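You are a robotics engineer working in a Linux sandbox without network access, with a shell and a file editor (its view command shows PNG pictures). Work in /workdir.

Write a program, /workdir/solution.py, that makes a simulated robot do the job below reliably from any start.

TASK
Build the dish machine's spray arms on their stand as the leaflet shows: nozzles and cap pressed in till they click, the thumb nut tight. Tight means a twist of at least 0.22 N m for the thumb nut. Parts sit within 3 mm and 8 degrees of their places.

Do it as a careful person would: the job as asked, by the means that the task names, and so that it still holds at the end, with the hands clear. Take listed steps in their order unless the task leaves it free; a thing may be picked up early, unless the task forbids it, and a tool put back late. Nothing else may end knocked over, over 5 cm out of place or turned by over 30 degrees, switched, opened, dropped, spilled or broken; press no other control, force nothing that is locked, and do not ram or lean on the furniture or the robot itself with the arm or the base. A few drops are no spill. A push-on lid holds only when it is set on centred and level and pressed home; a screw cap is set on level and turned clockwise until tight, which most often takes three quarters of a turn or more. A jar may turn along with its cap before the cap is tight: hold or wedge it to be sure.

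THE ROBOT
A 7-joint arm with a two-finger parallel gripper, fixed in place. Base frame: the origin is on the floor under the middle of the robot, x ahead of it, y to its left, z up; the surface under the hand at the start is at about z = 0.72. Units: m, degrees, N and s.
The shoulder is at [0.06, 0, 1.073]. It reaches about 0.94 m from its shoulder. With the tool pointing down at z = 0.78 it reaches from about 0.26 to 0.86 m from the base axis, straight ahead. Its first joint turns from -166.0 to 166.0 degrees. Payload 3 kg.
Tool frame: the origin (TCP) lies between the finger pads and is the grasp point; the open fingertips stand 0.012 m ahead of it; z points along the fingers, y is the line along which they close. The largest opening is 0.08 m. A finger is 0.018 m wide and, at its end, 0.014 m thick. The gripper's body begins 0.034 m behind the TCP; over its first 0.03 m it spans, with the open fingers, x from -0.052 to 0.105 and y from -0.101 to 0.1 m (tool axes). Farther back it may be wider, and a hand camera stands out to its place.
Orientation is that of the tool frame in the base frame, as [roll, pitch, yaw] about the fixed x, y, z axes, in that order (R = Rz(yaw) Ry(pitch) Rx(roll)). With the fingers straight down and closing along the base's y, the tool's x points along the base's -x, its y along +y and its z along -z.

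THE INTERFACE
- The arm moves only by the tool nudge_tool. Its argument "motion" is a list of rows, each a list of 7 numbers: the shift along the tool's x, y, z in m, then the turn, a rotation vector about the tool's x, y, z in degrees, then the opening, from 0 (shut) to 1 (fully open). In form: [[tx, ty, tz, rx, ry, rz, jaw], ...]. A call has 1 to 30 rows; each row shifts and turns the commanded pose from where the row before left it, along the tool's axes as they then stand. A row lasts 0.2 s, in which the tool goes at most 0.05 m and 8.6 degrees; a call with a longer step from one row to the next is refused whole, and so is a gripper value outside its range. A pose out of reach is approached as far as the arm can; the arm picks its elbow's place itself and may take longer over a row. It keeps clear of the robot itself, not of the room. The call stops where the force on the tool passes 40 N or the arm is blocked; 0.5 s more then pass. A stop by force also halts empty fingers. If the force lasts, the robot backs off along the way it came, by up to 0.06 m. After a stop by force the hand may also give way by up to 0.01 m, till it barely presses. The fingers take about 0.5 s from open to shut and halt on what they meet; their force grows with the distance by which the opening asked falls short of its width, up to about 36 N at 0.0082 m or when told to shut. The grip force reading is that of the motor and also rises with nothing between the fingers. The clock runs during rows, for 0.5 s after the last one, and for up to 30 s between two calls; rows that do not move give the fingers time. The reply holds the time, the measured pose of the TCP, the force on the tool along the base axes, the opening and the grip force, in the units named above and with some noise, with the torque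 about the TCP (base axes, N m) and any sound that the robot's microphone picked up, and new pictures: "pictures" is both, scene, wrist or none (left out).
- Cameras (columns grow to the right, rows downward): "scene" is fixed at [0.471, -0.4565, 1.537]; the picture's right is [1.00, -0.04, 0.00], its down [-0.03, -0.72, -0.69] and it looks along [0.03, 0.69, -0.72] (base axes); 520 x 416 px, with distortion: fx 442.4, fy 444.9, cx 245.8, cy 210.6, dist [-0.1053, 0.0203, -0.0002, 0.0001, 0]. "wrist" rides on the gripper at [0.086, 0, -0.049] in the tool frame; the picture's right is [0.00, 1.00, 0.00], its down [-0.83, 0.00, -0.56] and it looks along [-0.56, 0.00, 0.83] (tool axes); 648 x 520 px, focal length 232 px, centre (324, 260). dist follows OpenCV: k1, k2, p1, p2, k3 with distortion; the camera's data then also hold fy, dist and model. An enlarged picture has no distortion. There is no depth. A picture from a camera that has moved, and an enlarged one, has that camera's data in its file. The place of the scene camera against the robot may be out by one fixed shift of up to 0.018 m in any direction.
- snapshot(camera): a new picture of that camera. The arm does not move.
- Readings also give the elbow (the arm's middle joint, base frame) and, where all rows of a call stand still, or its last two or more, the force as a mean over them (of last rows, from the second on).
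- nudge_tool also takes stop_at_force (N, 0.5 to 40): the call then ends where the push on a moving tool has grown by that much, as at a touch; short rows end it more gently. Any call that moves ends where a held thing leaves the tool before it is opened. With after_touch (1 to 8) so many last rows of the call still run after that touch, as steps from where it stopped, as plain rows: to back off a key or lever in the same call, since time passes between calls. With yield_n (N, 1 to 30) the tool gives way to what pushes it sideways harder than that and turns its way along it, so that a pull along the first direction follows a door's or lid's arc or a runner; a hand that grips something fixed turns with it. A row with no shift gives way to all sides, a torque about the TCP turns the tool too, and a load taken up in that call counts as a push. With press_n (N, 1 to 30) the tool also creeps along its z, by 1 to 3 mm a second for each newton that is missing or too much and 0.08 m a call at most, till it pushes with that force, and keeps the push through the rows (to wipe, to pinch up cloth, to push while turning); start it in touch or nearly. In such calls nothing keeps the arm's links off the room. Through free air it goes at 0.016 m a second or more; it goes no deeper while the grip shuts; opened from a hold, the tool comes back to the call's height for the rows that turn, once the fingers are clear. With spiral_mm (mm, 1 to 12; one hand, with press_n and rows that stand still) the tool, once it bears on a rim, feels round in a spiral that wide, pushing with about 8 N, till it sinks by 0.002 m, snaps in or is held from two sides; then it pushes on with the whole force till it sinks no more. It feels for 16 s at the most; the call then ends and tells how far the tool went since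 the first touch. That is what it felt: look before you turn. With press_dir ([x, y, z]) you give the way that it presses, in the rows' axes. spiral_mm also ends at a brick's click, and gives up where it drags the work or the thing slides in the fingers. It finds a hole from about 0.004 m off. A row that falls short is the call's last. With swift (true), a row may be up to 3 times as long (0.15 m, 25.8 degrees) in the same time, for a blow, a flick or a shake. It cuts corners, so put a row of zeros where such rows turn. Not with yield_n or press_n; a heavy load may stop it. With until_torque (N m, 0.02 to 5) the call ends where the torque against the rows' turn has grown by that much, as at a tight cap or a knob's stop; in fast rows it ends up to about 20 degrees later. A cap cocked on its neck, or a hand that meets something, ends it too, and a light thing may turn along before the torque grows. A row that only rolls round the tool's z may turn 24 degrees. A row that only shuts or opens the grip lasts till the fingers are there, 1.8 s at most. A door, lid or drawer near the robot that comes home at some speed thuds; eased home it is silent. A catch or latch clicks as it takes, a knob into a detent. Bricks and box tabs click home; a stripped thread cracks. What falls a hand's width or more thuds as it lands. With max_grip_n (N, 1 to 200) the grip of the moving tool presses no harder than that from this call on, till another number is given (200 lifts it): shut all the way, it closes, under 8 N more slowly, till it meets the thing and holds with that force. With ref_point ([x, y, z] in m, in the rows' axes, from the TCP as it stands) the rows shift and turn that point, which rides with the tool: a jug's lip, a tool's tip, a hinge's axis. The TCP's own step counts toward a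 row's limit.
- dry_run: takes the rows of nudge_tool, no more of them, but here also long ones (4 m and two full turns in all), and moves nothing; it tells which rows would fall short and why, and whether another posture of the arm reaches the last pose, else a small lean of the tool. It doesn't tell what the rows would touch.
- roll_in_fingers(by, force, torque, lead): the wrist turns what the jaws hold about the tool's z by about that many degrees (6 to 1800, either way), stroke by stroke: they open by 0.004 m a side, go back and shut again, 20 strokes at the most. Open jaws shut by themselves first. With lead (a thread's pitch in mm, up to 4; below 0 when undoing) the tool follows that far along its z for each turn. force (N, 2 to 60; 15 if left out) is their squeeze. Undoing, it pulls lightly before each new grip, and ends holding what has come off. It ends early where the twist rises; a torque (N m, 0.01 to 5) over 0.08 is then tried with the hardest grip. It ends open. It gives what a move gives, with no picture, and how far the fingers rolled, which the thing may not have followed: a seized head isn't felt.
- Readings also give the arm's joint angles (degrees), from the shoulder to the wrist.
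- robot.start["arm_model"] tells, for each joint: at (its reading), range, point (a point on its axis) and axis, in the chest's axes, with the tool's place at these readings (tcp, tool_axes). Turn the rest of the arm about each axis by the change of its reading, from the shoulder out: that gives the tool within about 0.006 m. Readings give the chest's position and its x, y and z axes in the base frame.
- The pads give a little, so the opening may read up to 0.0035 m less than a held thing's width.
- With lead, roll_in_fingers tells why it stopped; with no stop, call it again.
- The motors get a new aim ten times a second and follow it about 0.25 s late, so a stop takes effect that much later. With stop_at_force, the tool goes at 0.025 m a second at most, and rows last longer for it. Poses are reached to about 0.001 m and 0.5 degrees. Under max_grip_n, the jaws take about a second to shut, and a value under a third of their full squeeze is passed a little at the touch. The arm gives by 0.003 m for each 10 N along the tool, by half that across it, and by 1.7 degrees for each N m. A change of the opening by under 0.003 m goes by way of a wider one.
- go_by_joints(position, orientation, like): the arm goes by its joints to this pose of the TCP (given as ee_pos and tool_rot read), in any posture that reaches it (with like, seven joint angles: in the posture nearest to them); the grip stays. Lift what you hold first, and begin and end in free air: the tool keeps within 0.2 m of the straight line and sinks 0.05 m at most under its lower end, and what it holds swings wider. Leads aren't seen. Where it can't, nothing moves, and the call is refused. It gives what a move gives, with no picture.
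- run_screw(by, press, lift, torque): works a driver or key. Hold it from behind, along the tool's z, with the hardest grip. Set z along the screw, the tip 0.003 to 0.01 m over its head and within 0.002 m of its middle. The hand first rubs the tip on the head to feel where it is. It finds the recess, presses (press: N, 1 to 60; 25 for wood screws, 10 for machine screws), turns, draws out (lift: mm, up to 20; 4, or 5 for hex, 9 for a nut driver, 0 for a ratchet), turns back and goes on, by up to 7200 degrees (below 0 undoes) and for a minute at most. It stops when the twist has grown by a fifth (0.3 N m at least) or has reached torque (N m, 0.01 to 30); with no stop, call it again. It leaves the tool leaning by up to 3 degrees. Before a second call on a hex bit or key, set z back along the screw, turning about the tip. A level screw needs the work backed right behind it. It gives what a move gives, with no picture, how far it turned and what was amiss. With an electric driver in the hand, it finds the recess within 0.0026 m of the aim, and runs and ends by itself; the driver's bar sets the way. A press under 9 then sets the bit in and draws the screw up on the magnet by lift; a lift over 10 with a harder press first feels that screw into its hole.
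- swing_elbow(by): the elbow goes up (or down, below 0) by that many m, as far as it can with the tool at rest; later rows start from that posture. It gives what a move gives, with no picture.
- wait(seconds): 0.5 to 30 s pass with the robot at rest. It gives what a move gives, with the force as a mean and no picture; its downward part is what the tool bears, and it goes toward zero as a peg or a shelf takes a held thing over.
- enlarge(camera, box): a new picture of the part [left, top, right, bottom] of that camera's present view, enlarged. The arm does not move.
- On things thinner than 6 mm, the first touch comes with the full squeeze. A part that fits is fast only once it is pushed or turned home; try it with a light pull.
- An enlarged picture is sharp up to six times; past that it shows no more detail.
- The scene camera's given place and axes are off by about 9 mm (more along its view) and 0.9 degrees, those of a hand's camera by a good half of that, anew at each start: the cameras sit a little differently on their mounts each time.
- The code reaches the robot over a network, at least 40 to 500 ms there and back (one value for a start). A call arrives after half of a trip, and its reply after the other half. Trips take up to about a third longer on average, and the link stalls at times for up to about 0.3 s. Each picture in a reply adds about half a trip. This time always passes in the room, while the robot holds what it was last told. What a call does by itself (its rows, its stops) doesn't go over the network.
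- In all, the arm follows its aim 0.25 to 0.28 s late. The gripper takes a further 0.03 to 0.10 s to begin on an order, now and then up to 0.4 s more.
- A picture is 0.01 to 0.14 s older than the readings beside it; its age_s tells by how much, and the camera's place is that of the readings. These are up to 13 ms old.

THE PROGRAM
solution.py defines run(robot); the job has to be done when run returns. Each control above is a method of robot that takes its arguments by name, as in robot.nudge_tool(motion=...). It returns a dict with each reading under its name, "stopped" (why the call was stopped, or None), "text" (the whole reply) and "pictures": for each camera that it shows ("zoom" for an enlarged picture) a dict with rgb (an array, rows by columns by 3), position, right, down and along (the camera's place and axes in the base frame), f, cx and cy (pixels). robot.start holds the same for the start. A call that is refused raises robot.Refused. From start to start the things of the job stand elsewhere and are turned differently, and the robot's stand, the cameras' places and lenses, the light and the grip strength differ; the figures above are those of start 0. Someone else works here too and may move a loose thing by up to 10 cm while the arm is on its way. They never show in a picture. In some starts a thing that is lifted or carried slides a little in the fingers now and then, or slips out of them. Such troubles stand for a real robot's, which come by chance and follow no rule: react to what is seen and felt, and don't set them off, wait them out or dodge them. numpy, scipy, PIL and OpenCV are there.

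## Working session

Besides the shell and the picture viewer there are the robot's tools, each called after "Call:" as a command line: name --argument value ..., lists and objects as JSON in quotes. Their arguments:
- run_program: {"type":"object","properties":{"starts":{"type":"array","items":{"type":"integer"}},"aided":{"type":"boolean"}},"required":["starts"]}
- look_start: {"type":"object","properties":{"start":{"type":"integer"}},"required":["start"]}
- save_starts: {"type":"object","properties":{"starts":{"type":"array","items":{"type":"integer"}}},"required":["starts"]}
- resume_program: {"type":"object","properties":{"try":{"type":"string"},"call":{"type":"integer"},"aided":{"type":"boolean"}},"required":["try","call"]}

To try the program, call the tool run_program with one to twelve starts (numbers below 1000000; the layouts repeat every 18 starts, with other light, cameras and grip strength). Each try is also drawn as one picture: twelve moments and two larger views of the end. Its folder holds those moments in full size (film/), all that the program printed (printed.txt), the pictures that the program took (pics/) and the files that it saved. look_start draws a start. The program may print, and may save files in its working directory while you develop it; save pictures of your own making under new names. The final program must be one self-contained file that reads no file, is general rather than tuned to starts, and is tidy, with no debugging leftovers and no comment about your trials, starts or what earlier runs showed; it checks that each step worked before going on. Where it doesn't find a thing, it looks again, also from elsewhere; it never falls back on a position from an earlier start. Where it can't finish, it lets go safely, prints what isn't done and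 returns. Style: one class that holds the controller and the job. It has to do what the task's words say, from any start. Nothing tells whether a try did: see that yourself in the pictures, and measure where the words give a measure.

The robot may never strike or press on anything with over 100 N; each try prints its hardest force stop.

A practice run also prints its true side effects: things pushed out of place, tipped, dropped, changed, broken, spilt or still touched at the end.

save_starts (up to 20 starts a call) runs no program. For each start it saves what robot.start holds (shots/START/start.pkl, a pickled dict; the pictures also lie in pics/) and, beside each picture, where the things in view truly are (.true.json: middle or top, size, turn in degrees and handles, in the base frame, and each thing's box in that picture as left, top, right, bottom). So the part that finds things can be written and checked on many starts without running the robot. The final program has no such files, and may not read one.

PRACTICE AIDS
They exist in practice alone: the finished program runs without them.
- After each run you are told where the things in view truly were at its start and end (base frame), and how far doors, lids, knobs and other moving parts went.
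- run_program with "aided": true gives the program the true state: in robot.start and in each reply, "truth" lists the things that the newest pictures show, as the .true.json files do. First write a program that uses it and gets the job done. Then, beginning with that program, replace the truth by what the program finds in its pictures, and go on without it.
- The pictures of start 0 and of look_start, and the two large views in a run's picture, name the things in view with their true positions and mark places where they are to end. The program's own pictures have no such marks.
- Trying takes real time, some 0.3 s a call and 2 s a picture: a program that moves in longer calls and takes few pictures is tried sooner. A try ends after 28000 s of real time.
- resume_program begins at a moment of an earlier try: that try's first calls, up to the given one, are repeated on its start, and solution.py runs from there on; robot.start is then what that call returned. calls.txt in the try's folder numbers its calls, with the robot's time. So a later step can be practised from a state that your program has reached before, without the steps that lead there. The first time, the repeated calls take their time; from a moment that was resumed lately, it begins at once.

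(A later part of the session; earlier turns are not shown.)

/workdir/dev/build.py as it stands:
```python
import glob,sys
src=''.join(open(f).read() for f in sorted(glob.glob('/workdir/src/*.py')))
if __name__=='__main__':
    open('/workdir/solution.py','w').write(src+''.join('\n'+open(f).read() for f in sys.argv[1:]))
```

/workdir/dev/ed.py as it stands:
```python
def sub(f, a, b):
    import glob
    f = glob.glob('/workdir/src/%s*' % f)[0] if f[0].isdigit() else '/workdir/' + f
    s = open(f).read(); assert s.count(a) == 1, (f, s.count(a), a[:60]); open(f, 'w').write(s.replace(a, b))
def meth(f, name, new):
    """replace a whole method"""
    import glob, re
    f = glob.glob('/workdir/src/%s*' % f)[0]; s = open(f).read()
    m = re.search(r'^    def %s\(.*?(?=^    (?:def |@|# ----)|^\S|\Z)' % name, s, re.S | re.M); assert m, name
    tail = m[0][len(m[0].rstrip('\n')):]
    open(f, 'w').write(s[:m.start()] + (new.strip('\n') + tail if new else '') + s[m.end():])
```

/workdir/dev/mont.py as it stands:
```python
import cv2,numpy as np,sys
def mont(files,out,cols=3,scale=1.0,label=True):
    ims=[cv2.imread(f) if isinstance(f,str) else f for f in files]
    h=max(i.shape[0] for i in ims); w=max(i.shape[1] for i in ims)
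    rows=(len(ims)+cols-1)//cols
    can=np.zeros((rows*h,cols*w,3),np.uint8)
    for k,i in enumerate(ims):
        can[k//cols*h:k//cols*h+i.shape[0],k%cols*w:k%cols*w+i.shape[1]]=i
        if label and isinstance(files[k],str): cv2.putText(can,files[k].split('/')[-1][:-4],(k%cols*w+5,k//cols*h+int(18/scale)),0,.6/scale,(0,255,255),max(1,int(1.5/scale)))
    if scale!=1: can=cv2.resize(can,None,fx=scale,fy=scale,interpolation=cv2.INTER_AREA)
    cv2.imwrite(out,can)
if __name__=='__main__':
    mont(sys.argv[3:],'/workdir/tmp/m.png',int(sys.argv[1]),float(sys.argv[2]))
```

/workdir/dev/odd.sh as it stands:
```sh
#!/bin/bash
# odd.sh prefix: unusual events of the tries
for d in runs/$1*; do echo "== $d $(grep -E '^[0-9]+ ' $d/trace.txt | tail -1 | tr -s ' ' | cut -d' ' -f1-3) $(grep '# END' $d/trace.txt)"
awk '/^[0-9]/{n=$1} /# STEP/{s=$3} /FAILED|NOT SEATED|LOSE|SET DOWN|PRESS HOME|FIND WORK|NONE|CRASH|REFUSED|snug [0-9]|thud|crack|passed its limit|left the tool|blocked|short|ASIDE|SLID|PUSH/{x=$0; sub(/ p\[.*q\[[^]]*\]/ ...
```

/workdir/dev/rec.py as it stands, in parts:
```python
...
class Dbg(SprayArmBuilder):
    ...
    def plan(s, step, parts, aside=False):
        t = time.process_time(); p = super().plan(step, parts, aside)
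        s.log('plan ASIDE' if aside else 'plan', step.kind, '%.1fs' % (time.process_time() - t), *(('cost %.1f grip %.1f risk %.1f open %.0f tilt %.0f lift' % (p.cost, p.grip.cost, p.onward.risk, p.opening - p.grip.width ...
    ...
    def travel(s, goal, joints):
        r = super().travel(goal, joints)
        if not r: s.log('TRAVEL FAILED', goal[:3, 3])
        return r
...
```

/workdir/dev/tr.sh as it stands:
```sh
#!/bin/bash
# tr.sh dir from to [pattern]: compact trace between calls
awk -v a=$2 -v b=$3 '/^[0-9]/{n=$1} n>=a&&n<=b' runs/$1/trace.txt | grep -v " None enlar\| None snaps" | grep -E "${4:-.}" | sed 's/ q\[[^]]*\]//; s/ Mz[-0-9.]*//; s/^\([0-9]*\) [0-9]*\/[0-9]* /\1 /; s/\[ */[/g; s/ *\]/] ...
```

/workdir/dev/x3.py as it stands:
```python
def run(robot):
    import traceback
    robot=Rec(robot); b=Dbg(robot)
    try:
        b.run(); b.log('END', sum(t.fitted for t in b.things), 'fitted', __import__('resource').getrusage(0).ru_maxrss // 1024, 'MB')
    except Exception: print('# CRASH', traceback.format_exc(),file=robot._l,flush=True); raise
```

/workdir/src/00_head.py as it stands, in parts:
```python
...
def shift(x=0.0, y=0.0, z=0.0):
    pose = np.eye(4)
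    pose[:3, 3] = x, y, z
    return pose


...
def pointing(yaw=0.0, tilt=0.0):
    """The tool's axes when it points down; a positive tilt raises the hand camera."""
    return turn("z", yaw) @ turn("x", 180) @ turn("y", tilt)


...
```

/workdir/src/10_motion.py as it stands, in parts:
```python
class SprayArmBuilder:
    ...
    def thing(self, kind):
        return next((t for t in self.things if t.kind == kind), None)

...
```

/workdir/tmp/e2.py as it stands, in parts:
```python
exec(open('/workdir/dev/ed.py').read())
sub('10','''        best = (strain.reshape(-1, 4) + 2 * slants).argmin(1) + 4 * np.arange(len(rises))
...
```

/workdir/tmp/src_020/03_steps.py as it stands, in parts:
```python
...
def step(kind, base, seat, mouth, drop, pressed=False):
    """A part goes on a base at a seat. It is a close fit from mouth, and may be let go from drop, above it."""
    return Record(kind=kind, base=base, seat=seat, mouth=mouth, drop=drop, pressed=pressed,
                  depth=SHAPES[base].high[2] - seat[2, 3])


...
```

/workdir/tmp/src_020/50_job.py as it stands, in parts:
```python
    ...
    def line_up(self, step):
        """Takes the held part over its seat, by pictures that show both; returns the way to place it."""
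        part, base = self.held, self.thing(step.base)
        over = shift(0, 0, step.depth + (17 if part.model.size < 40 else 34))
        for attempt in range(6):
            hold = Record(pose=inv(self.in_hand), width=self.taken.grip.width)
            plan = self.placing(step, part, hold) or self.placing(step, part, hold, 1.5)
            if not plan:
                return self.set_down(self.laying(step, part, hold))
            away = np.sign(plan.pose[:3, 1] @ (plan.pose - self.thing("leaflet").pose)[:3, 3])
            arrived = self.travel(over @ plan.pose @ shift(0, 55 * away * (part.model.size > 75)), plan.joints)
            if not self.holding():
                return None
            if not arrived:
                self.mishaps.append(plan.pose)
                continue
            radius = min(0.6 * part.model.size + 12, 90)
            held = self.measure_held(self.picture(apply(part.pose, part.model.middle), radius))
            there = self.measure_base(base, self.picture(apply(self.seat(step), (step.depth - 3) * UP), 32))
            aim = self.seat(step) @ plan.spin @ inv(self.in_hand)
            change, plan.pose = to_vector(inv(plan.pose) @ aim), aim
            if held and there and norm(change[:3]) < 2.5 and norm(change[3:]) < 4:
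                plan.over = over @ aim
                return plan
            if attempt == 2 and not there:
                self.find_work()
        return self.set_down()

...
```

Call:
run_program --starts '[37,38,39,40,41,43,49,53]'

```text
start 37: the program ran to its end; ended at 694 s after 464 calls; force stops 0; side effects: none; picture: runs/021_start37/film.png
truly, at the start (base frame, m): spindle stand middle [0.452, 0.358, 0.785], turned -46.0 degrees; thrust ring middle [0.147, 0.389, 0.73], turned 171.0 degrees; square hub middle [0.202, 0.482, 0.763], turned 160.0 degrees; long wash arm middle [0.372, 0.222, 0.73], turned -41.0 degrees; square spacer middle [0.332, 0.612, 0.74], turned 152.0 degrees; short rinse arm middle [0.091, 0.538, 0.736], turned -131.0 degrees; bronze collar middle [0.203, 0.709, 0.73], turned 22.0 degrees; thumb nut middle [0.221, 0.566, 0.736], turned -76.0 degrees; spindle cap middle [0.044, 0.585, 0.729], turned 31.0 degrees; wash nozzle middle [0.432, 0.074, 0.732], turned -158.0 degrees; wash nozzle middle [0.637, 0.241, 0.732], turned 7.0 degrees; wash nozzle middle [0.766, 0.211, 0.732], turned 9.0 degrees; wash nozzle middle [0.505, 0.045, 0.732], turned 159.0 degrees; wash nozzle middle [0.509, -0.023, 0.732], turned -133.0 degrees; wash nozzle middle [0.743, 0.172, 0.732], turned -92.0 degrees; corner nozzle middle [0.587, 0.38, 0.732], turned 127.0 degrees
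truly, at the end (base frame, m): spindle stand middle [0.452, 0.358, 0.785], turned -46.0 degrees; long wash arm middle [0.451, 0.358, 0.765], turned -46.0 degrees; square spacer middle [0.452, 0.359, 0.787], turned 133.0 degrees; short rinse arm middle [0.452, 0.358, 0.806], turned -138.0 degrees; bronze collar middle [0.452, 0.359, 0.819], turned -14.0 degrees; thumb nut middle [0.452, 0.358, 0.832], turned -159.0 degrees; spindle cap middle [0.452, 0.358, 0.85], turned -76.0 degrees; wash nozzle middle [0.415, 0.395, 0.778], turned -66.0 degrees; wash nozzle middle [0.388, 0.423, 0.778], turned 19.0 degrees; wash nozzle middle [0.361, 0.451, 0.778], turned -14.0 degrees; wash nozzle middle [0.488, 0.321, 0.778], turned 122.0 degrees; wash nozzle middle [0.515, 0.293, 0.778], turned -41.0 degrees; wash nozzle middle [0.542, 0.265, 0.778], turned -42.0 degrees; corner nozzle middle [0.334, 0.479, 0.778], turned 146.0 degrees; corner nozzle middle [0.569, 0.237, 0.778], turned 10.0 degrees; rinse nozzle middle [0.411, 0.321, 0.817], turned 171.0 degrees
The spray arms are built.

start 38: the program ran to its end; ended at 752 s after 477 calls; force stops 0; side effects: none; picture: runs/021_start38/film.png
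truly, at the start (base frame, m): spindle stand middle [0.405, 0.375, 0.785], turned -43.0 degrees; thrust ring middle [0.415, 0.605, 0.725], turned 102.0 degrees; square hub middle [0.202, 0.489, 0.763], turned -116.0 degrees; long wash arm middle [0.316, 0.27, 0.73], turned -46.0 degrees; square spacer middle [0.113, 0.515, 0.74], turned 89.0 degrees; short rinse arm middle [0.206, 0.748, 0.736], turned -44.0 degrees; bronze collar middle [0.136, 0.445, 0.733], turned -110.0 degrees; thumb nut middle [-0.007, 0.548, 0.732], turned -143.0 degrees; spindle cap middle [0.016, 0.649, 0.729], turned 151.0 degrees; wash nozzle middle [0.756, 0.019, 0.732], turned -95.0 degrees; wash nozzle middle [0.502, 0.182, 0.732], turned -24.0 degrees; wash nozzle middle [0.372, 0.103, 0.732], turned -57.0 degrees; wash nozzle middle [0.498, 0.011, 0.732], turned -111.0 degrees; wash nozzle middle [0.772, 0.174, 0.732], turned 92.0 degrees; wash nozzle middle [0.539, 0.223, 0.732], turned 128.0 degrees; corner nozzle middle [0.55, 0.494, 0.732], turned -160.0 degrees
truly, at the end (base frame, m): spindle stand middle [0.406, 0.374, 0.785], turned -43.0 degrees; long wash arm middle [0.406, 0.374, 0.765], turned -43.0 degrees; square spacer middle [0.406, 0.374, 0.787], turned 46.0 degrees; short rinse arm middle [0.406, 0.374, 0.806], turned -135.0 degrees; bronze collar middle [0.406, 0.374, 0.819], turned -119.0 degrees; thumb nut middle [0.406, 0.374, 0.832], turned -36.0 degrees; spindle cap middle [0.406, 0.374, 0.85], turned 60.0 degrees; wash nozzle middle [0.472, 0.312, 0.778], turned -100.0 degrees; wash nozzle middle [0.367, 0.409, 0.778], turned 141.0 degrees; wash nozzle middle [0.444, 0.338, 0.778], turned -85.0 degrees; wash nozzle middle [0.339, 0.435, 0.778], turned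 -123.0 degrees; wash nozzle middle [0.501, 0.285, 0.778], turned 58.0 degrees; wash nozzle middle [0.31, 0.462, 0.778], turned -165.0 degrees; corner nozzle middle [0.282, 0.488, 0.778], turned -95.0 degrees; corner nozzle middle [0.529, 0.259, 0.778], turned 166.0 degrees; rinse nozzle middle [0.335, 0.303, 0.817], turned -30.0 degrees
The spray arms are built.

start 39: the program ran to its end; ended at 818 s after 481 calls; force stops 0; side effects: none; picture: runs/021_start39/film.png
truly, at the start (base frame, m): spindle stand middle [0.467, 0.468, 0.785], turned -43.0 degrees; thrust ring middle [0.303, 0.782, 0.725], turned 90.0 degrees; square hub middle [0.261, 0.57, 0.76], turned 140.0 degrees; long wash arm middle [0.322, 0.341, 0.73], turned -42.0 degrees; square spacer middle [0.184, 0.594, 0.74], turned -116.0 degrees; short rinse arm middle [0.054, 0.727, 0.734], turned 81.0 degrees; bronze collar middle [0.25, 0.313, 0.725], turned -73.0 degrees; thumb nut middle [0.296, 0.666, 0.736], turned -11.0 degrees; spindle cap middle [0.243, 0.699, 0.736], turned -127.0 degrees; wash nozzle middle [0.524, 0.09, 0.732], turned 76.0 degrees; wash nozzle middle [0.746, 0.047, 0.732], turned 24.0 degrees; wash nozzle middle [0.547, 0.271, 0.732], turned 135.0 degrees; wash nozzle middle [0.467, 0.295, 0.732], turned 33.0 degrees; wash nozzle middle [0.693, 0.379, 0.732], turned 137.0 degrees; wash nozzle middle [0.654, 0.432, 0.732], turned 142.0 degrees; corner nozzle middle [0.299, 0.252, 0.732], turned -115.0 degrees
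truly, at the end (base frame, m): spindle stand middle [0.467, 0.468, 0.785], turned -43.0 degrees; thrust ring middle [0.467, 0.468, 0.74], turned 8.0 degrees; square hub middle [0.467, 0.468, 0.779], turned 136.0 degrees; long wash arm middle [0.467, 0.468, 0.765], turned -42.0 degrees; square spacer middle [0.467, 0.469, 0.787], turned -134.0 degrees; short rinse arm middle [0.467, 0.468, 0.806], turned -136.0 degrees; bronze collar middle [0.467, 0.468, 0.819], turned -138.0 degrees; thumb nut middle [0.467, 0.468, 0.832], turned -121.0 degrees; spindle cap middle [0.467, 0.468, 0.85], turned -120.0 degrees; wash nozzle middle [0.399, 0.529, 0.778], turned 144.0 degrees; wash nozzle middle [0.563, 0.381, 0.778], turned 88.0 degrees; wash nozzle middle [0.37, 0.556, 0.778], turned -177.0 degrees; wash nozzle middle [0.428, 0.503, 0.778], turned 138.0 degrees; wash nozzle middle [0.505, 0.433, 0.778], turned 86.0 degrees; wash nozzle middle [0.534, 0.407, 0.778], turned 176.0 degrees; corner nozzle middle [0.591, 0.354, 0.778], turned -82.0 degrees
The spray arms are built.

start 40: the program ran to its end; ended at 799 s after 492 calls; force stops 1, the hardest at 40 N; side effects: none; picture: runs/021_start40/film.png
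truly, at the start (base frame, m): spindle stand middle [0.449, 0.464, 0.785], turned -45.0 degrees; thrust ring middle [0.238, 0.654, 0.733], turned 15.0 degrees; square hub middle [0.315, 0.712, 0.763], turned -51.0 degrees; long wash arm middle [0.305, 0.31, 0.73], turned -49.0 degrees; square spacer middle [0.094, 0.79, 0.732], turned 156.0 degrees; short rinse arm middle [0.175, 0.622, 0.736], turned -46.0 degrees; bronze collar middle [0.202, 0.776, 0.733], turned -142.0 degrees; thumb nut middle [0.104, 0.486, 0.728], turned 113.0 degrees; spindle cap middle [0.321, 0.619, 0.729], turned -110.0 degrees; wash nozzle middle [0.61, 0.429, 0.732], turned 82.0 degrees; wash nozzle middle [0.795, 0.227, 0.732], turned 21.0 degrees; wash nozzle middle [0.701, 0.337, 0.732], turned 65.0 degrees; wash nozzle middle [0.551, 0.066, 0.732], turned 73.0 degrees; wash nozzle middle [0.772, 0.296, 0.732], turned 26.0 degrees; wash nozzle middle [0.414, 0.29, 0.732], turned 40.0 degrees; corner nozzle middle [0.477, 0.08, 0.732], turned 156.0 degrees
truly, at the end (base frame, m): spindle stand middle [0.449, 0.464, 0.785], turned -45.0 degrees; thrust ring middle [0.449, 0.464, 0.74], turned 13.0 degrees; long wash arm middle [0.449, 0.465, 0.765], turned -46.0 degrees; square spacer middle [0.45, 0.464, 0.787], turned 44.0 degrees; short rinse arm middle [0.449, 0.464, 0.806], turned -137.0 degrees; bronze collar middle [0.449, 0.464, 0.819], turned 103.0 degrees; thumb nut middle [0.449, 0.464, 0.832], turned 21.0 degrees; spindle cap middle [0.449, 0.464, 0.85], turned -151.0 degrees; wash nozzle middle [0.513, 0.4, 0.778], turned 111.0 degrees; wash nozzle middle [0.386, 0.53, 0.778], turned 14.0 degrees; wash nozzle middle [0.486, 0.428, 0.778], turned 2.0 degrees; wash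 nozzle middle [0.358, 0.558, 0.778], turned -1.0 degrees; wash nozzle middle [0.54, 0.372, 0.778], turned 99.0 degrees; wash nozzle middle [0.413, 0.502, 0.778], turned -161.0 degrees; corner nozzle middle [0.568, 0.344, 0.778], turned -163.0 degrees; corner nozzle middle [0.331, 0.585, 0.778], turned 148.0 degrees
The spray arms are built.

start 41: the program ran to its end; ended at 683 s after 458 calls; force stops 0; side effects: none; picture: runs/021_start41/film.png
truly, at the start (base frame, m): spindle stand middle [0.402, 0.399, 0.785], turned -44.0 degrees; thrust ring middle [0.276, 0.698, 0.733], turned 53.0 degrees; square hub middle [0.209, 0.618, 0.763], turned 175.0 degrees; long wash arm middle [0.284, 0.32, 0.73], turned -46.0 degrees; square spacer middle [0.443, 0.543, 0.732], turned 23.0 degrees; short rinse arm middle [-0.009, 0.697, 0.733], turned 5.0 degrees; bronze collar middle [0.131, 0.643, 0.733], turned -101.0 degrees; thumb nut middle [0.082, 0.446, 0.728], turned -142.0 degrees; spindle cap middle [0.176, 0.761, 0.736], turned -91.0 degrees; wash nozzle middle [0.288, 0.222, 0.732], turned 143.0 degrees; wash nozzle middle [0.452, 0.089, 0.732], turned -154.0 degrees; wash nozzle middle [0.596, -0.038, 0.732], turned 167.0 degrees; wash nozzle middle [0.678, 0.038, 0.732], turned 144.0 degrees; wash nozzle middle [0.42, 0.143, 0.732], turned 165.0 degrees; wash nozzle middle [0.731, 0.283, 0.732], turned 111.0 degrees; corner nozzle middle [0.598, 0.39, 0.732], turned -67.0 degrees
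truly, at the end (base frame, m): spindle stand middle [0.402, 0.399, 0.785], turned -44.0 degrees; long wash arm middle [0.402, 0.398, 0.765], turned -44.0 degrees; square spacer middle [0.402, 0.398, 0.787], turned 45.0 degrees; short rinse arm middle [0.402, 0.399, 0.806], turned 44.0 degrees; bronze collar middle [0.403, 0.399, 0.819], turned -104.0 degrees; thumb nut middle [0.402, 0.399, 0.832], turned 63.0 degrees; spindle cap middle [0.402, 0.399, 0.85], turned -81.0 degrees; wash nozzle middle [0.439, 0.362, 0.778], turned 76.0 degrees; wash nozzle middle [0.336, 0.461, 0.778], turned -57.0 degrees; wash nozzle middle [0.495, 0.308, 0.778], turned 162.0 degrees; wash nozzle middle [0.308, 0.489, 0.778], turned -131.0 degrees; wash nozzle middle [0.365, 0.434, 0.778], turned -130.0 degrees; wash nozzle middle [0.467, 0.335, 0.778], turned -171.0 degrees; corner nozzle middle [0.28, 0.516, 0.778], turned -9.0 degrees; corner nozzle middle [0.523, 0.281, 0.778], turned 87.0 degrees; rinse nozzle middle [0.33, 0.329, 0.817], turned -20.0 degrees
The spray arms are built.

start 43: the program ran to its end; ended at 900 s after 516 calls; force stops 0; side effects: none; picture: runs/021_start43/film.png
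truly, at the start (base frame, m): spindle stand middle [0.402, 0.345, 0.785], turned -45.0 degrees; thrust ring middle [-0.028, 0.479, 0.725], turned 52.0 degrees; square hub middle [0.473, 0.502, 0.755], turned -21.0 degrees; long wash arm middle [0.279, 0.233, 0.73], turned -46.0 degrees; square spacer middle [0.121, 0.434, 0.74], turned 1.0 degrees; short rinse arm middle [0.07, 0.637, 0.735], turned 38.0 degrees; bronze collar middle [0.269, 0.527, 0.733], turned 63.0 degrees; thumb nut middle [0.308, 0.577, 0.736], turned 145.0 degrees; spindle cap middle [0.095, 0.326, 0.729], turned 67.0 degrees; wash nozzle middle [0.172, 0.246, 0.732], turned 20.0 degrees; wash nozzle middle [0.423, 0.164, 0.732], turned -110.0 degrees; wash nozzle middle [0.784, 0.105, 0.732], turned -171.0 degrees; wash nozzle middle [0.73, 0.172, 0.732], turned -146.0 degrees; wash nozzle middle [0.676, 0.017, 0.732], turned -116.0 degrees; wash nozzle middle [0.52, 0.175, 0.732], turned 121.0 degrees; corner nozzle middle [0.503, 0.438, 0.732], turned 21.0 degrees
truly, at the end (base frame, m): spindle stand middle [0.402, 0.345, 0.785], turned -45.0 degrees; long wash arm middle [0.402, 0.344, 0.765], turned -45.0 degrees; square spacer middle [0.402, 0.345, 0.787], turned -46.0 degrees; short rinse arm middle [0.402, 0.345, 0.806], turned 43.0 degrees; bronze collar middle [0.402, 0.345, 0.819], turned 55.0 degrees; thumb nut middle [0.402, 0.345, 0.832], turned 22.0 degrees; spindle cap middle [0.402, 0.345, 0.85], turned 47.0 degrees; wash nozzle middle [0.31, 0.436, 0.778], turned 60.0 degrees; wash nozzle middle [0.439, 0.308, 0.778], turned -120.0 degrees; wash nozzle middle [0.337, 0.409, 0.778], turned -139.0 degrees; wash nozzle middle [0.466, 0.28, 0.778], turned 179.0 degrees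; wash nozzle middle [0.365, 0.381, 0.778], turned 3.0 degrees; wash nozzle middle [0.494, 0.253, 0.778], turned 138.0 degrees; corner nozzle middle [0.522, 0.225, 0.778], turned 0.0 degrees; corner nozzle middle [0.282, 0.464, 0.778], turned 137.0 degrees; rinse nozzle middle [0.475, 0.414, 0.817], turned -45.0 degrees
The spray arms are built.

start 49: the program ran to its end; ended at 822 s after 629 calls; force stops 1, the hardest at 40 N; side effects: none; picture: runs/021_start49/film.png
truly, at the start (base frame, m): spindle stand middle [0.478, -0.09, 0.785], turned -90.0 degrees; thrust ring middle [0.601, -0.004, 0.725], turned -131.0 degrees; square hub middle [0.478, 0.287, 0.763], turned 133.0 degrees; long wash arm middle [0.313, -0.097, 0.73], turned -90.0 degrees; square spacer middle [0.579, 0.265, 0.74], turned 48.0 degrees; short rinse arm middle [0.463, 0.376, 0.735], turned -177.0 degrees; bronze collar middle [0.246, 0.125, 0.725], turned -168.0 degrees; thumb nut middle [0.463, 0.119, 0.728], turned -27.0 degrees; wash nozzle middle [0.274, -0.433, 0.732], turned 7.0 degrees; wash nozzle middle [0.401, -0.223, 0.732], turned -153.0 degrees; wash nozzle middle [0.24, -0.065, 0.732], turned -156.0 degrees; wash nozzle middle [0.617, -0.273, 0.732], turned 10.0 degrees; wash nozzle middle [0.443, -0.575, 0.732], turned -112.0 degrees; wash nozzle middle [0.607, -0.469, 0.732], turned 148.0 degrees; corner nozzle middle [0.585, -0.227, 0.732], turned 2.0 degrees; corner nozzle middle [0.275, -0.383, 0.732], turned 148.0 degrees
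truly, at the end (base frame, m): spindle stand middle [0.478, -0.09, 0.785], turned -90.0 degrees; thrust ring middle [0.478, -0.09, 0.74], turned -125.0 degrees; square hub middle [0.478, -0.09, 0.779], turned 90.0 degrees; long wash arm middle [0.477, -0.09, 0.765], turned -90.0 degrees; square spacer middle [0.478, -0.09, 0.787], turned 0.0 degrees; short rinse arm middle [0.477, -0.09, 0.807], turned -180.0 degrees; bronze collar middle [0.25, 0.126, 0.725], turned -165.0 degrees; thumb nut middle [0.463, 0.119, 0.728], turned -27.0 degrees; wash nozzle middle [0.477, -0.038, 0.778], turned -132.0 degrees; wash nozzle middle [0.477, -0.181, 0.778], turned -118.0 degrees; wash nozzle middle [0.477, 0.04, 0.778], turned -94.0 degrees; wash nozzle middle [0.477, -0.142, 0.778], turned -43.0 degrees; wash nozzle middle [0.477, 0.001, 0.778], turned -10.0 degrees; wash nozzle middle [0.478, -0.22, 0.778], turned 101.0 degrees; corner nozzle middle [0.478, -0.259, 0.778], turned 17.0 degrees; corner nozzle middle [0.477, 0.079, 0.778], turned 146.0 degrees
Stopped: the collar could not be fitted. Not done: collar, thumb nut, rinse nozzle, rinse nozzle, rinse nozzle, rinse nozzle, cap.

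start 53: the program ran to its end; ended at 679 s after 464 calls; force stops 0; side effects: none; picture: runs/021_start53/film.png
truly, at the start (base frame, m): spindle stand middle [0.601, 0.067, 0.785], turned -84.0 degrees; thrust ring middle [0.368, 0.474, 0.725], turned -77.0 degrees; square hub middle [0.56, 0.394, 0.763], turned -148.0 degrees; long wash arm middle [0.408, 0.06, 0.73], turned -90.0 degrees; square spacer middle [0.535, 0.587, 0.732], turned 62.0 degrees; short rinse arm middle [0.566, 0.47, 0.736], turned -5.0 degrees; bronze collar middle [0.361, 0.324, 0.725], turned 109.0 degrees; thumb nut middle [0.442, 0.323, 0.736], turned 112.0 degrees; spindle cap middle [0.674, 0.404, 0.736], turned 81.0 degrees; wash nozzle middle [0.358, 0.157, 0.732], turned -14.0 degrees; wash nozzle middle [0.47, -0.379, 0.732], turned -150.0 degrees; wash nozzle middle [0.469, -0.064, 0.732], turned 160.0 degrees; wash nozzle middle [0.746, -0.058, 0.732], turned -134.0 degrees; wash nozzle middle [0.357, -0.087, 0.732], turned 48.0 degrees; wash nozzle middle [0.547, -0.396, 0.732], turned 98.0 degrees; corner nozzle middle [0.711, -0.386, 0.732], turned -143.0 degrees
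truly, at the end (base frame, m): spindle stand middle [0.601, 0.067, 0.785], turned -84.0 degrees; long wash arm middle [0.601, 0.067, 0.765], turned -85.0 degrees; square spacer middle [0.601, 0.067, 0.787], turned 4.0 degrees; short rinse arm middle [0.601, 0.066, 0.806], turned 3.0 degrees; bronze collar middle [0.601, 0.067, 0.819], turned 67.0 degrees; thumb nut middle [0.601, 0.067, 0.832], turned -16.0 degrees; spindle cap middle [0.601, 0.067, 0.85], turned 116.0 degrees; wash nozzle middle [0.609, -0.024, 0.778], turned -28.0 degrees; wash nozzle middle [0.589, 0.196, 0.778], turned -131.0 degrees; wash nozzle middle [0.596, 0.118, 0.778], turned -89.0 degrees; wash nozzle middle [0.606, 0.015, 0.778], turned 158.0 degrees; wash nozzle middle [0.613, -0.063, 0.778], turned 61.0 degrees; wash nozzle middle [0.592, 0.157, 0.778], turned 113.0 degrees; corner nozzle middle [0.585, 0.235, 0.778], turned -151.0 degrees; corner nozzle middle [0.617, -0.102, 0.778], turned -153.0 degrees; rinse nozzle middle [0.501, 0.061, 0.817], turned 153.0 degrees
The spray arms are built.
```

```bash
cd /workdir; bash dev/odd.sh 021 9 | cut -c1-110; grep -h "passed its limit" runs/021*/trace.txt | tr -s ' ' | cut -c1-170
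```

```text
== runs/021_start37 464 1435/115 694.1    # END 20 fitted 281 MB
s14 c367  # snug 0.450
== runs/021_start38 477 1566/132 752.2    # END 20 fitted 282 MB
s14 c365  # snug 0.467
s18 c432  # SET DOWN True
s18 c453  # PRESS HOME
== runs/021_start39 481 1599/121 817.5    # END 20 fitted 282 MB
s12 c276  # insert rinse arm FAILED False [-1.7 2.8 86.4] [-0.8 0.3 -1.5]
s14 c384  # snug 0.443
== runs/021_start40 492 1517/127 799.0    # END 20 fitted 281 MB
s6 c152 152 587/89 267.6 go_by travel<line_up STOPPED:the held thing left the tool; the commanded pose is now 
s6 c152  # TRAVEL FAILED [385.1 527.6 813.9]
s6 c152  # LOSE wash nozzle [385. 528.1 942.5]
s6 c168 168 634/91 292.8 nudge let_go<put STOPPED:stopped in row 3: the force on the tool passed its limit at 
s8 c217  # PRESS HOME
s12 c279  # plan rinse arm 0.8s NONE
s12 c279  # LOSE rinse arm [178.2 625.2 730.7]
s14 c394  # snug 0.460
== runs/021_start41 458 1475/110 683.1    # END 20 fitted 283 MB
s14 c362  # snug 0.390
== runs/021_start43 516 1793/151 899.7    # END 20 fitted 280 MB
s1 c55  # LOSE hub [499.1 528.2 789. ]
s8 c205 205 796/115 373.1 go_by travel<line_up HEARD:thud STOPPED:the held thing left the tool; the commanded 
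s8 c205  # TRAVEL FAILED [310.9 435.4 815.1]
s8 c205  # LOSE wash nozzle [306.2 432. 818.9]
s8 c232  # PRESS HOME
s14 c339  # LOSE thumb nut [308. 575.8 754.2]
s14 c340 340 1139/130 591.1 go_by travel<look LIKE[ 68 14 0 112 0 54 38] STOPPED:the held thing left the tool;
s14 c340  # TRAVEL FAILED [281.8 560.6 990.5]
s14 c419  # snug 0.487
== runs/021_start49 629 1505/152 821.7    # END 13 fitted 280 MB
s13 c291  # FIND WORK
s13 c307  # SET DOWN False
s13 c330  # FIND WORK
s13 c346  # SET DOWN False
s13 c369  # FIND WORK
s13 c385  # SET DOWN False
s13 c396 396 1089/123 556.2 nudge fetch STOPPED:stopped in row 1: the force on the tool passed its limit at 40
s13 c409  # FIND WORK
s13 c425  # SET DOWN False
== runs/021_start53 464 1352/113 678.5    # END 20 fitted 280 MB
s14 c368  # snug 0.463
168 634/91 292.8 nudge let_go<put p[385.3 527.7 787.3] r[179.9 -0.3 -90.3] F[0.6 0.2 0. ] Mz0.01 w29.6 q[ 58 37 1 110 -1 33 -31] STOPPED:stopped in row 3: the force on th
396 1089/123 556.2 nudge fetch p[250.9 126.2 737.4] r[ 179.6 -29.8 -150.9] F[ 0.8 -0.6 11.1] Mz-0.06 w36.2 q[ 31 19 2 162 3 29 0] STOPPED:stopped in row 1: the force on t
```

```bash
cd /workdir; echo 49; bash dev/tr.sh 021_start49 274 291 | cut -c1-140; bash dev/tr.sh 021_start49 392 398 | cut -c1-140; echo 40; bash dev/tr.sh 021_start40 160 170 | cut -c1-130; ls runs/021_start49/o2[78]*
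```

```text
49
274 414.3 travel<approach p[249.5 125.7 786.6] r[180. -30.2 -164.4] F[-0.1 -1.1 -0.1] w52.0
 # refit examine collar 0.82 at [246.2 124.5 725.] d [0.2 0.1 0.] [0. -0. -2.3] tilt 0
 # plan collar 1.5s cost 7.8 grip 7.5 risk 0.0 open 14 tilt 30 lift 0 [249.7 126.3 736.4]
276 417.7 fetch p[250. 125.3 764.7] r[179.9 -30.3 -153.3] F[0. 0.2 0.2] w52.0
277 419.7 lower<fetch p[249.7 126.1 737.] r[179.9 -30.3 -153.3] F[0.7 0.4 0.8] w52.0
278 421.2 fetch p[249.7 126. 736.8] r[179.9 -30.3 -153.3] F[0.3 -0.7 0.3] w36.0
279 422.4 fetch p[248.6 126.6 762.6] r[179.9 -30.1 -153.3] F[0. -0.1 -1.2] w36.0
280 424.9 go_by travel<line_up p[481.7 -89.7 927.2] r[-179.8 -30.4 -165.2] F[0. 0.9 -1.4] w36.0
281 426.3 travel<line_up p[482.1 -89.6 902.3] r[-179.9 -30.4 -165.1] F[-1.2 0. -1.4] w36.0
 # held collar 0.78 d [0.4 -0.3 -0.5] [-0. -0.8 -0.]
 # refit measure_base stand 0.05 at [478.3 -90.4 787.2] d [0. 0. 0.] [0. -0. -0.] tilt 0
284 427.7 go_by travel<line_up p[481.9 -90. 900.4] r[180. -31.2 -179.8] F[-0.5 0.8 -1.2] w36.0
285 428.9 travel<line_up p[482.5 -90.1 900.6] r[-179.9 -31.2 -179.9] F[-0.6 -0.1 -0.9] w36.0
 # held collar 0.77 d [-0.1 0. 0.] [-0. -0.3 -0.]
 # refit measure_base stand 0.00 at [478.3 -90.4 787.2] d [0. 0. 0.] [0. -0. -0.] tilt 0
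288 430.5 go_by travel<line_up p[482.7 -91.4 900.3] r[179.9 -31.5 165.4] F[-0.3 -0.1 -0.9] w36.0
289 431.7 travel<line_up p[482.5 -91. 901.5] r[179.9 -31.5 165.3] F[-0.3 0.1 -0.3] w36.0
 # held collar 0.78 d [-0. -0.1 -0.1] [0.1 -0.3 0.]
 # refit measure_base stand 0.00 at [478.3 -90.4 787.2] d [0. 0. 0.] [0. -0. -0.] tilt 0
 # FIND WORK
392 550.9 travel<approach p[251.7 123.7 786.2] r[179.6 -29.7 -152.9] F[0.1 0.9 -0.3] w51.5
 # refit examine collar 0.81 at [247.3 124.6 725.] d [0.2 0.2 0.] [0. -0. -3.1] tilt 0
 # plan collar 0.9s cost 7.8 grip 7.5 risk 0.0 open 14 tilt 30 lift 0 [250.8 126.5 736.4]
394 553.4 fetch p[251.2 126.4 765.7] r[179.6 -29.9 -150.9] F[-1.1 0.3 -0.4] w51.5
395 555.4 lower<fetch p[250.8 126.2 737.5] r[179.6 -29.8 -150.9] F[-0.7 0.5 -0.3] w51.5
396 556.2 fetch p[250.9 126.2 737.4] r[179.6 -29.8 -150.9] F[0.8 -0.6 11.1] w36.2 STOPPED:stopped in row 1: the force on the tool passed its
397 557.4 fetch p[250.1 125.5 762.3] r[179.6 -29.8 -150.9] F[0.2 0.4 -0.6] w36.2
398 560.2 go_by travel<line_up p[482.4 -88.1 926.] r[179.5 -29.7 -165.] F[-0.4 -0.3 -0.4] w36.2
40
160 281.9 travel<line_up p[792.5 226.3 877.1] r[-180. 0. -84.2] F[-0.8 0.3 -0.4] w17.5
161 284.1 go_by travel<line_up p[384.7 528.4 838.8] r[-180. -0.3 -90.3] F[0.2 -0.1 -0.1] w17.5
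162 285.6 travel<line_up p[384.9 527.8 813.4] r[-180. -0.3 -90.3] F[-0.7 0.3 0.2] w17.5
 # held wash nozzle 0.76 d [0.1 0.1 -0.2] [-0.1 -0.4 0.]
 # refit measure_base wash arm 0.89 at [449.3 463.5 764.7] d [0.2 0.3 0.] [0. 0. 0.1] tilt 0
 # aim [385.2 528.4 787.2] lift 0.2
165 287.8 insert<put p[386.1 528.4 803.5] r[-180. -0.3 -90.3] F[-0.2 0.1 -1.] w17.5
166 288.7 go_by insert<put p[386. 528.4 799.] r[-180. -0.3 -90.3] F[-0.7 -1.5 0.8] w17.5
167 291.4 press<insert p[386. 528.8 787.5] r[-179.9 -0.2 -90.4] F[-2.2 -4.2 14.2] w17.5 HEARD:snap
 # insert wash nozzle OK True [0.8 0.4 0.3] [-2.2 -4.2 14.2]
168 292.8 let_go<put p[385.3 527.7 787.3] r[179.9 -0.3 -90.3] F[0.6 0.2 0.] w29.6 STOPPED:stopped in row 3: the force on the tool 
169 294.1 let_go<put p[385.3 527.7 787.3] r[179.9 -0.3 -90.3] F[-0.6 -0.6 -0.5] w27.0
170 295.4 let_go<put p[385.3 528.3 817.7] r[179.9 -0.3 -90.3] F[-0.8 -0.5 0.3] w27.0
runs/021_start49/o271_seated_rinsearm.jpg
runs/021_start49/o275_examine_collar.jpg
runs/021_start49/o282_held_collar.jpg
runs/021_start49/o283_measure_base_stand.jpg
runs/021_start49/o286_held_collar.jpg
runs/021_start49/o287_measure_base_stand.jpg
```

```bash
cd /workdir && echo 39; bash dev/tr.sh 021_start39 258 290 "#|insert" | cut -c1-135; echo 40; bash dev/tr.sh 021_start40 272 292 "#" | cut -c1-130; echo 43;  bash dev/tr.sh 021_start43 52 66 "#" | grep -v search | cut -c1-130; bash dev/tr.sh 021_start43 334 341 | cut -c1-130
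```

```text
39
 # refit examine rinse arm 0.71 at [54. 726.8 734.] d [-0.1 -0.6 -0.1] [-0.5 0.1 0.1] tilt 4
 # plan rinse arm 0.1s cost 0.6 grip 0.0 risk 0.4 open 14 tilt 4 lift 2.0 [53.4 727.4 745.6]
 # held rinse arm 0.66 d [-1. 0.1 1.] [0.1 -0.4 0.3]
 # refit measure_base stand 0.79 at [467.5 468.2 787.2] d [0.6 -0.1 0.] [0. 0. 0.] tilt 0
 # aim [466.8 467.3 819.1] lift 1.6
268 463.3 insert<put p[466.7 467.8 877.7] r[179.9 -0.3 -132.5] F[0.1 -0.3 -1.7] w43.5
269 466.1 lower<insert p[467.2 467.1 840.6] r[179.9 -0.3 -132.6] F[-0.3 0.5 -2.] w43.2
270 467.1 go_by insert<put p[467.1 467.4 837.5] r[179.9 -0.2 -132.5] F[-0.1 1.1 -1.1] w43.2
271 469.7 lower<insert p[466.3 467.4 823.9] r[179.9 -0.2 -132.5] F[-1.6 -0.2 3.7] w43.2
272 470.7 lower<insert p[466.2 467.4 823.9] r[179.9 -0.2 -132.6] F[-0.3 -0.1 2.8] w43.2
273 471.7 lower<insert p[466.2 467.4 823.9] r[179.9 -0.2 -132.6] F[0.2 -0.4 3.6] w43.2
274 479.2 press<insert p[466.3 469.1 823.9] r[-179.9 -0.2 -132.4] F[0.1 -1. -1.1] w43.2 STOPPED:stopped in row 5: it sank and bears aga
275 480.2 lower<insert p[466.5 469.3 823.8] r[-179.9 -0.2 -132.4] F[-1.2 -4.2 5.2] w43.2
276 482.2 insert<put p[465.1 470.1 905.5] r[-179.9 -0.2 -132.4] F[-0.8 0.3 -1.5] w43.2
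 # insert rinse arm FAILED False [-1.7 2.8 86.4] [-0.8 0.3 -1.5]
 # held rinse arm 0.73 d [0.2 -0.1 5.2] [-0. 0.3 -0.1]
 # refit measure_base stand 0.75 at [466.3 467.6 787.2] d [-1.2 -0.6 0.] [0. 0. -0.] tilt 0
 # held rinse arm 0.72 d [0.2 -0. -0.1] [0.1 0. 0.]
 # refit measure_base stand 0.77 at [466.1 467.7 787.2] d [-0.1 0.1 -0.] [0. 0. -0.] tilt 0
 # aim [466.7 468.3 824.2] lift 0.0
284 494.6 insert<put p[466.5 468.7 881.5] r[179.6 0.1 47.4] F[-0.3 0. -1.6] w43.2
285 497.4 lower<insert p[467.2 467.5 846.4] r[179.6 0.1 47.4] F[-0.8 0.1 -1.4] w43.2
286 498.5 go_by insert<put p[466.1 468.3 841.9] r[179.6 0.1 47.5] F[-0.7 0.1 -2.1] w43.2
287 501.1 lower<insert p[466.5 468.3 824.1] r[179.6 0.1 47.4] F[-0.9 0.3 -1.6] w43.2
 # insert rinse arm OK False [-0.2 -0. -0.1] [-0.9 0.3 -1.6]
 # refit seated rinse arm 0.63 at [466. 467.9 806.4] d [-0.1 0.2 -0.3] [0.1 -0. -0.1] tilt 0
 # STEP 13 collar call 290
 # plan collar 0.9s cost 0.8 grip 0.0 risk 0.0 open 14 tilt 0 lift 0 [249.6 313.3 733.5]
40
 # refit measure_base stand 0.74 at [449.5 464.2 787.2] d [0.4 0.3 0.] [-0. 0. 0.] tilt 0
 # aim [449.3 464. 798.1] lift 22.0
 # insert spacer OK False [0.1 -0.3 22.3] [0.1 -0.9 0.6]
 # refit seated spacer 0.84 at [449.3 464. 787.4] d [-0.1 -0.1 0.7] [0.8 -0.8 -0.6] tilt 1
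 # STEP 12 rinse arm call 279
 # plan rinse arm 0.8s NONE
 # LOSE rinse arm [178.2 625.2 730.7]
 # refit search cap 0.75 at [320.5 619.3 728.7] d [-0.2 0.1 0.2] [-0.1 0.3 -0.8] tilt 0
 # refit search collar 0.47 at [201. 775.4 733.1] d [0.2 0.1 0.1] [1.8 -0.3 -1.2] tilt 2
 # add rinse arm 1.00 [175.6 623. 734.9] tilt 7
 # refit search rinse arm 0.73 at [174.9 622.2 735.4] d [-0.7 -0.8 0.4] [-5.4 5.4 -0.1] tilt 1
 # plan rinse arm 0.1s cost 1.0 grip 0.0 risk 0.4 open 14 tilt 1 lift 2.0 [175. 622.3 746.4]
43
 # refit examine hub 0.10 at [499.1 528.2 754.5] d [0. 0. 0.] [0. -0. 0.] tilt 180
 # LOSE hub [499.1 528.2 789.]
 # add hub 0.61 [420.4 554.1 754.5] tilt 0
 # plan hub 0.2s cost 2.3 grip 0.0 risk 1.8 open 14 tilt 0 lift 9.0 [420.4 554.1 786.]
334 582.4 travel<approach p[307.2 577.2 794.2] r[-179.8 0.1 -64.4] F[-1.1 0.3 0.6] w49.4
 # refit examine thumb nut 0.81 at [307.6 576.3 736.] d [0. 0.1 0.] [0. 0. -0.3] tilt 0
 # plan thumb nut 0.5s cost 0.2 grip 0.0 risk 0.0 open 14 tilt 0 lift 0 [307.6 576.3 744.]
336 585.2 fetch p[307.6 576. 771.8] r[-179.8 0.1 -64.9] F[0.8 0.1 0.4] w49.4
337 587.4 lower<fetch p[308.2 576.6 744.5] r[-179.8 0.1 -64.9] F[-0.8 0.8 0.4] w49.4
338 588.6 fetch p[308.1 576.5 744.3] r[-179.8 0.1 -64.9] F[0. -0.4 -0.2] w35.5
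339 590.0 fetch p[308. 575.7 770.5] r[-179.8 0.1 -64.9] F[-0.5 0. -0.9] w0.0
 # LOSE thumb nut [308. 575.8 754.2]
340 591.1 go_by travel<look p[307.9 575.8 770.3] r[-179.8 0.1 -64.9] F[0.1 -0.5 0.8] w0.0 LIKE[68 14 0 112 0 54 38] STOPPED:the he
 # TRAVEL FAILED [281.8 560.6 990.5]
341 594.6 go_by travel<look p[278. 568.1 990.9] r[179.8 0.2 -165.] F[-0.6 0. -0.2] w0.0
```

View /workdir/runs/021_start49/o283_measure_base_stand.jpg

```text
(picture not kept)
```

```bash
cd /workdir && python3 - <<'E'
exec(open('/workdir/dev/ed.py').read())
sub('50','''        for attempt in range(6):
            hold''','''        blocked = part.model.size > 75
        for attempt in range(6):
            hold''')
sub('50','''            away = np.sign(plan.pose[:3, 1] @ (plan.pose - self.thing("leaflet").pose)[:3, 3])
            arrived = self.travel(over @ plan.pose @ shift(0, 55 * away * (part.model.size > 75)), plan.joints)
''','''            # A part that would block the sight of the spindle waits beside it.
            beside = step.base == "stand" and (blocked or plan.pose[2, 0] > 0.25)
            away = np.sign(plan.pose[:3, 1] @ (plan.pose - self.thing("leaflet").pose)[:3, 3])
            arrived = self.travel(over @ plan.pose @ shift(0, min(part.model.size, 55) * away * beside), plan.joints)
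''')
sub('50','''            if attempt == 2 and not there:
''','''            blocked |= not there
            if attempt == 2 and not there:
''')
E
python3 - <<'E'
exec(open('/workdir/dev/eng.py').read())
print(Rotation.from_euler('xyz',[-179.9,-30.4,-165.1],degrees=True).as_matrix()[2,0], pointing(0,30)[2,0])
E
grep -h "refit measure_base stand" runs/021*/trace.txt | awk '{print $5}' | sort -n | uniq -c | awk '{printf "%s:%s ",$2,$1}'; python3 dev/build.py dev/rec.py dev/x3.py && python3 -c "import solution"
```

```text
0.5060337641211639 0.49999999999999994
0.00:27 0.05:3 0.06:3 0.07:3 0.08:1 0.09:3 0.10:1 0.11:3 0.12:2 0.13:2 0.15:5 0.24:1 0.61:1 0.62:1 0.63:1 0.64:1 0.65:2 0.66:2 0.67:3 0.68:1 0.69:1 0.70:1 0.71:1 0.72:2 0.73:5 0.74:9 0.75:6 0.76:5 0.77:4 0.78:7 0.79:3 0.80:4 0.81:1 0.82:1 0.83:1 
```

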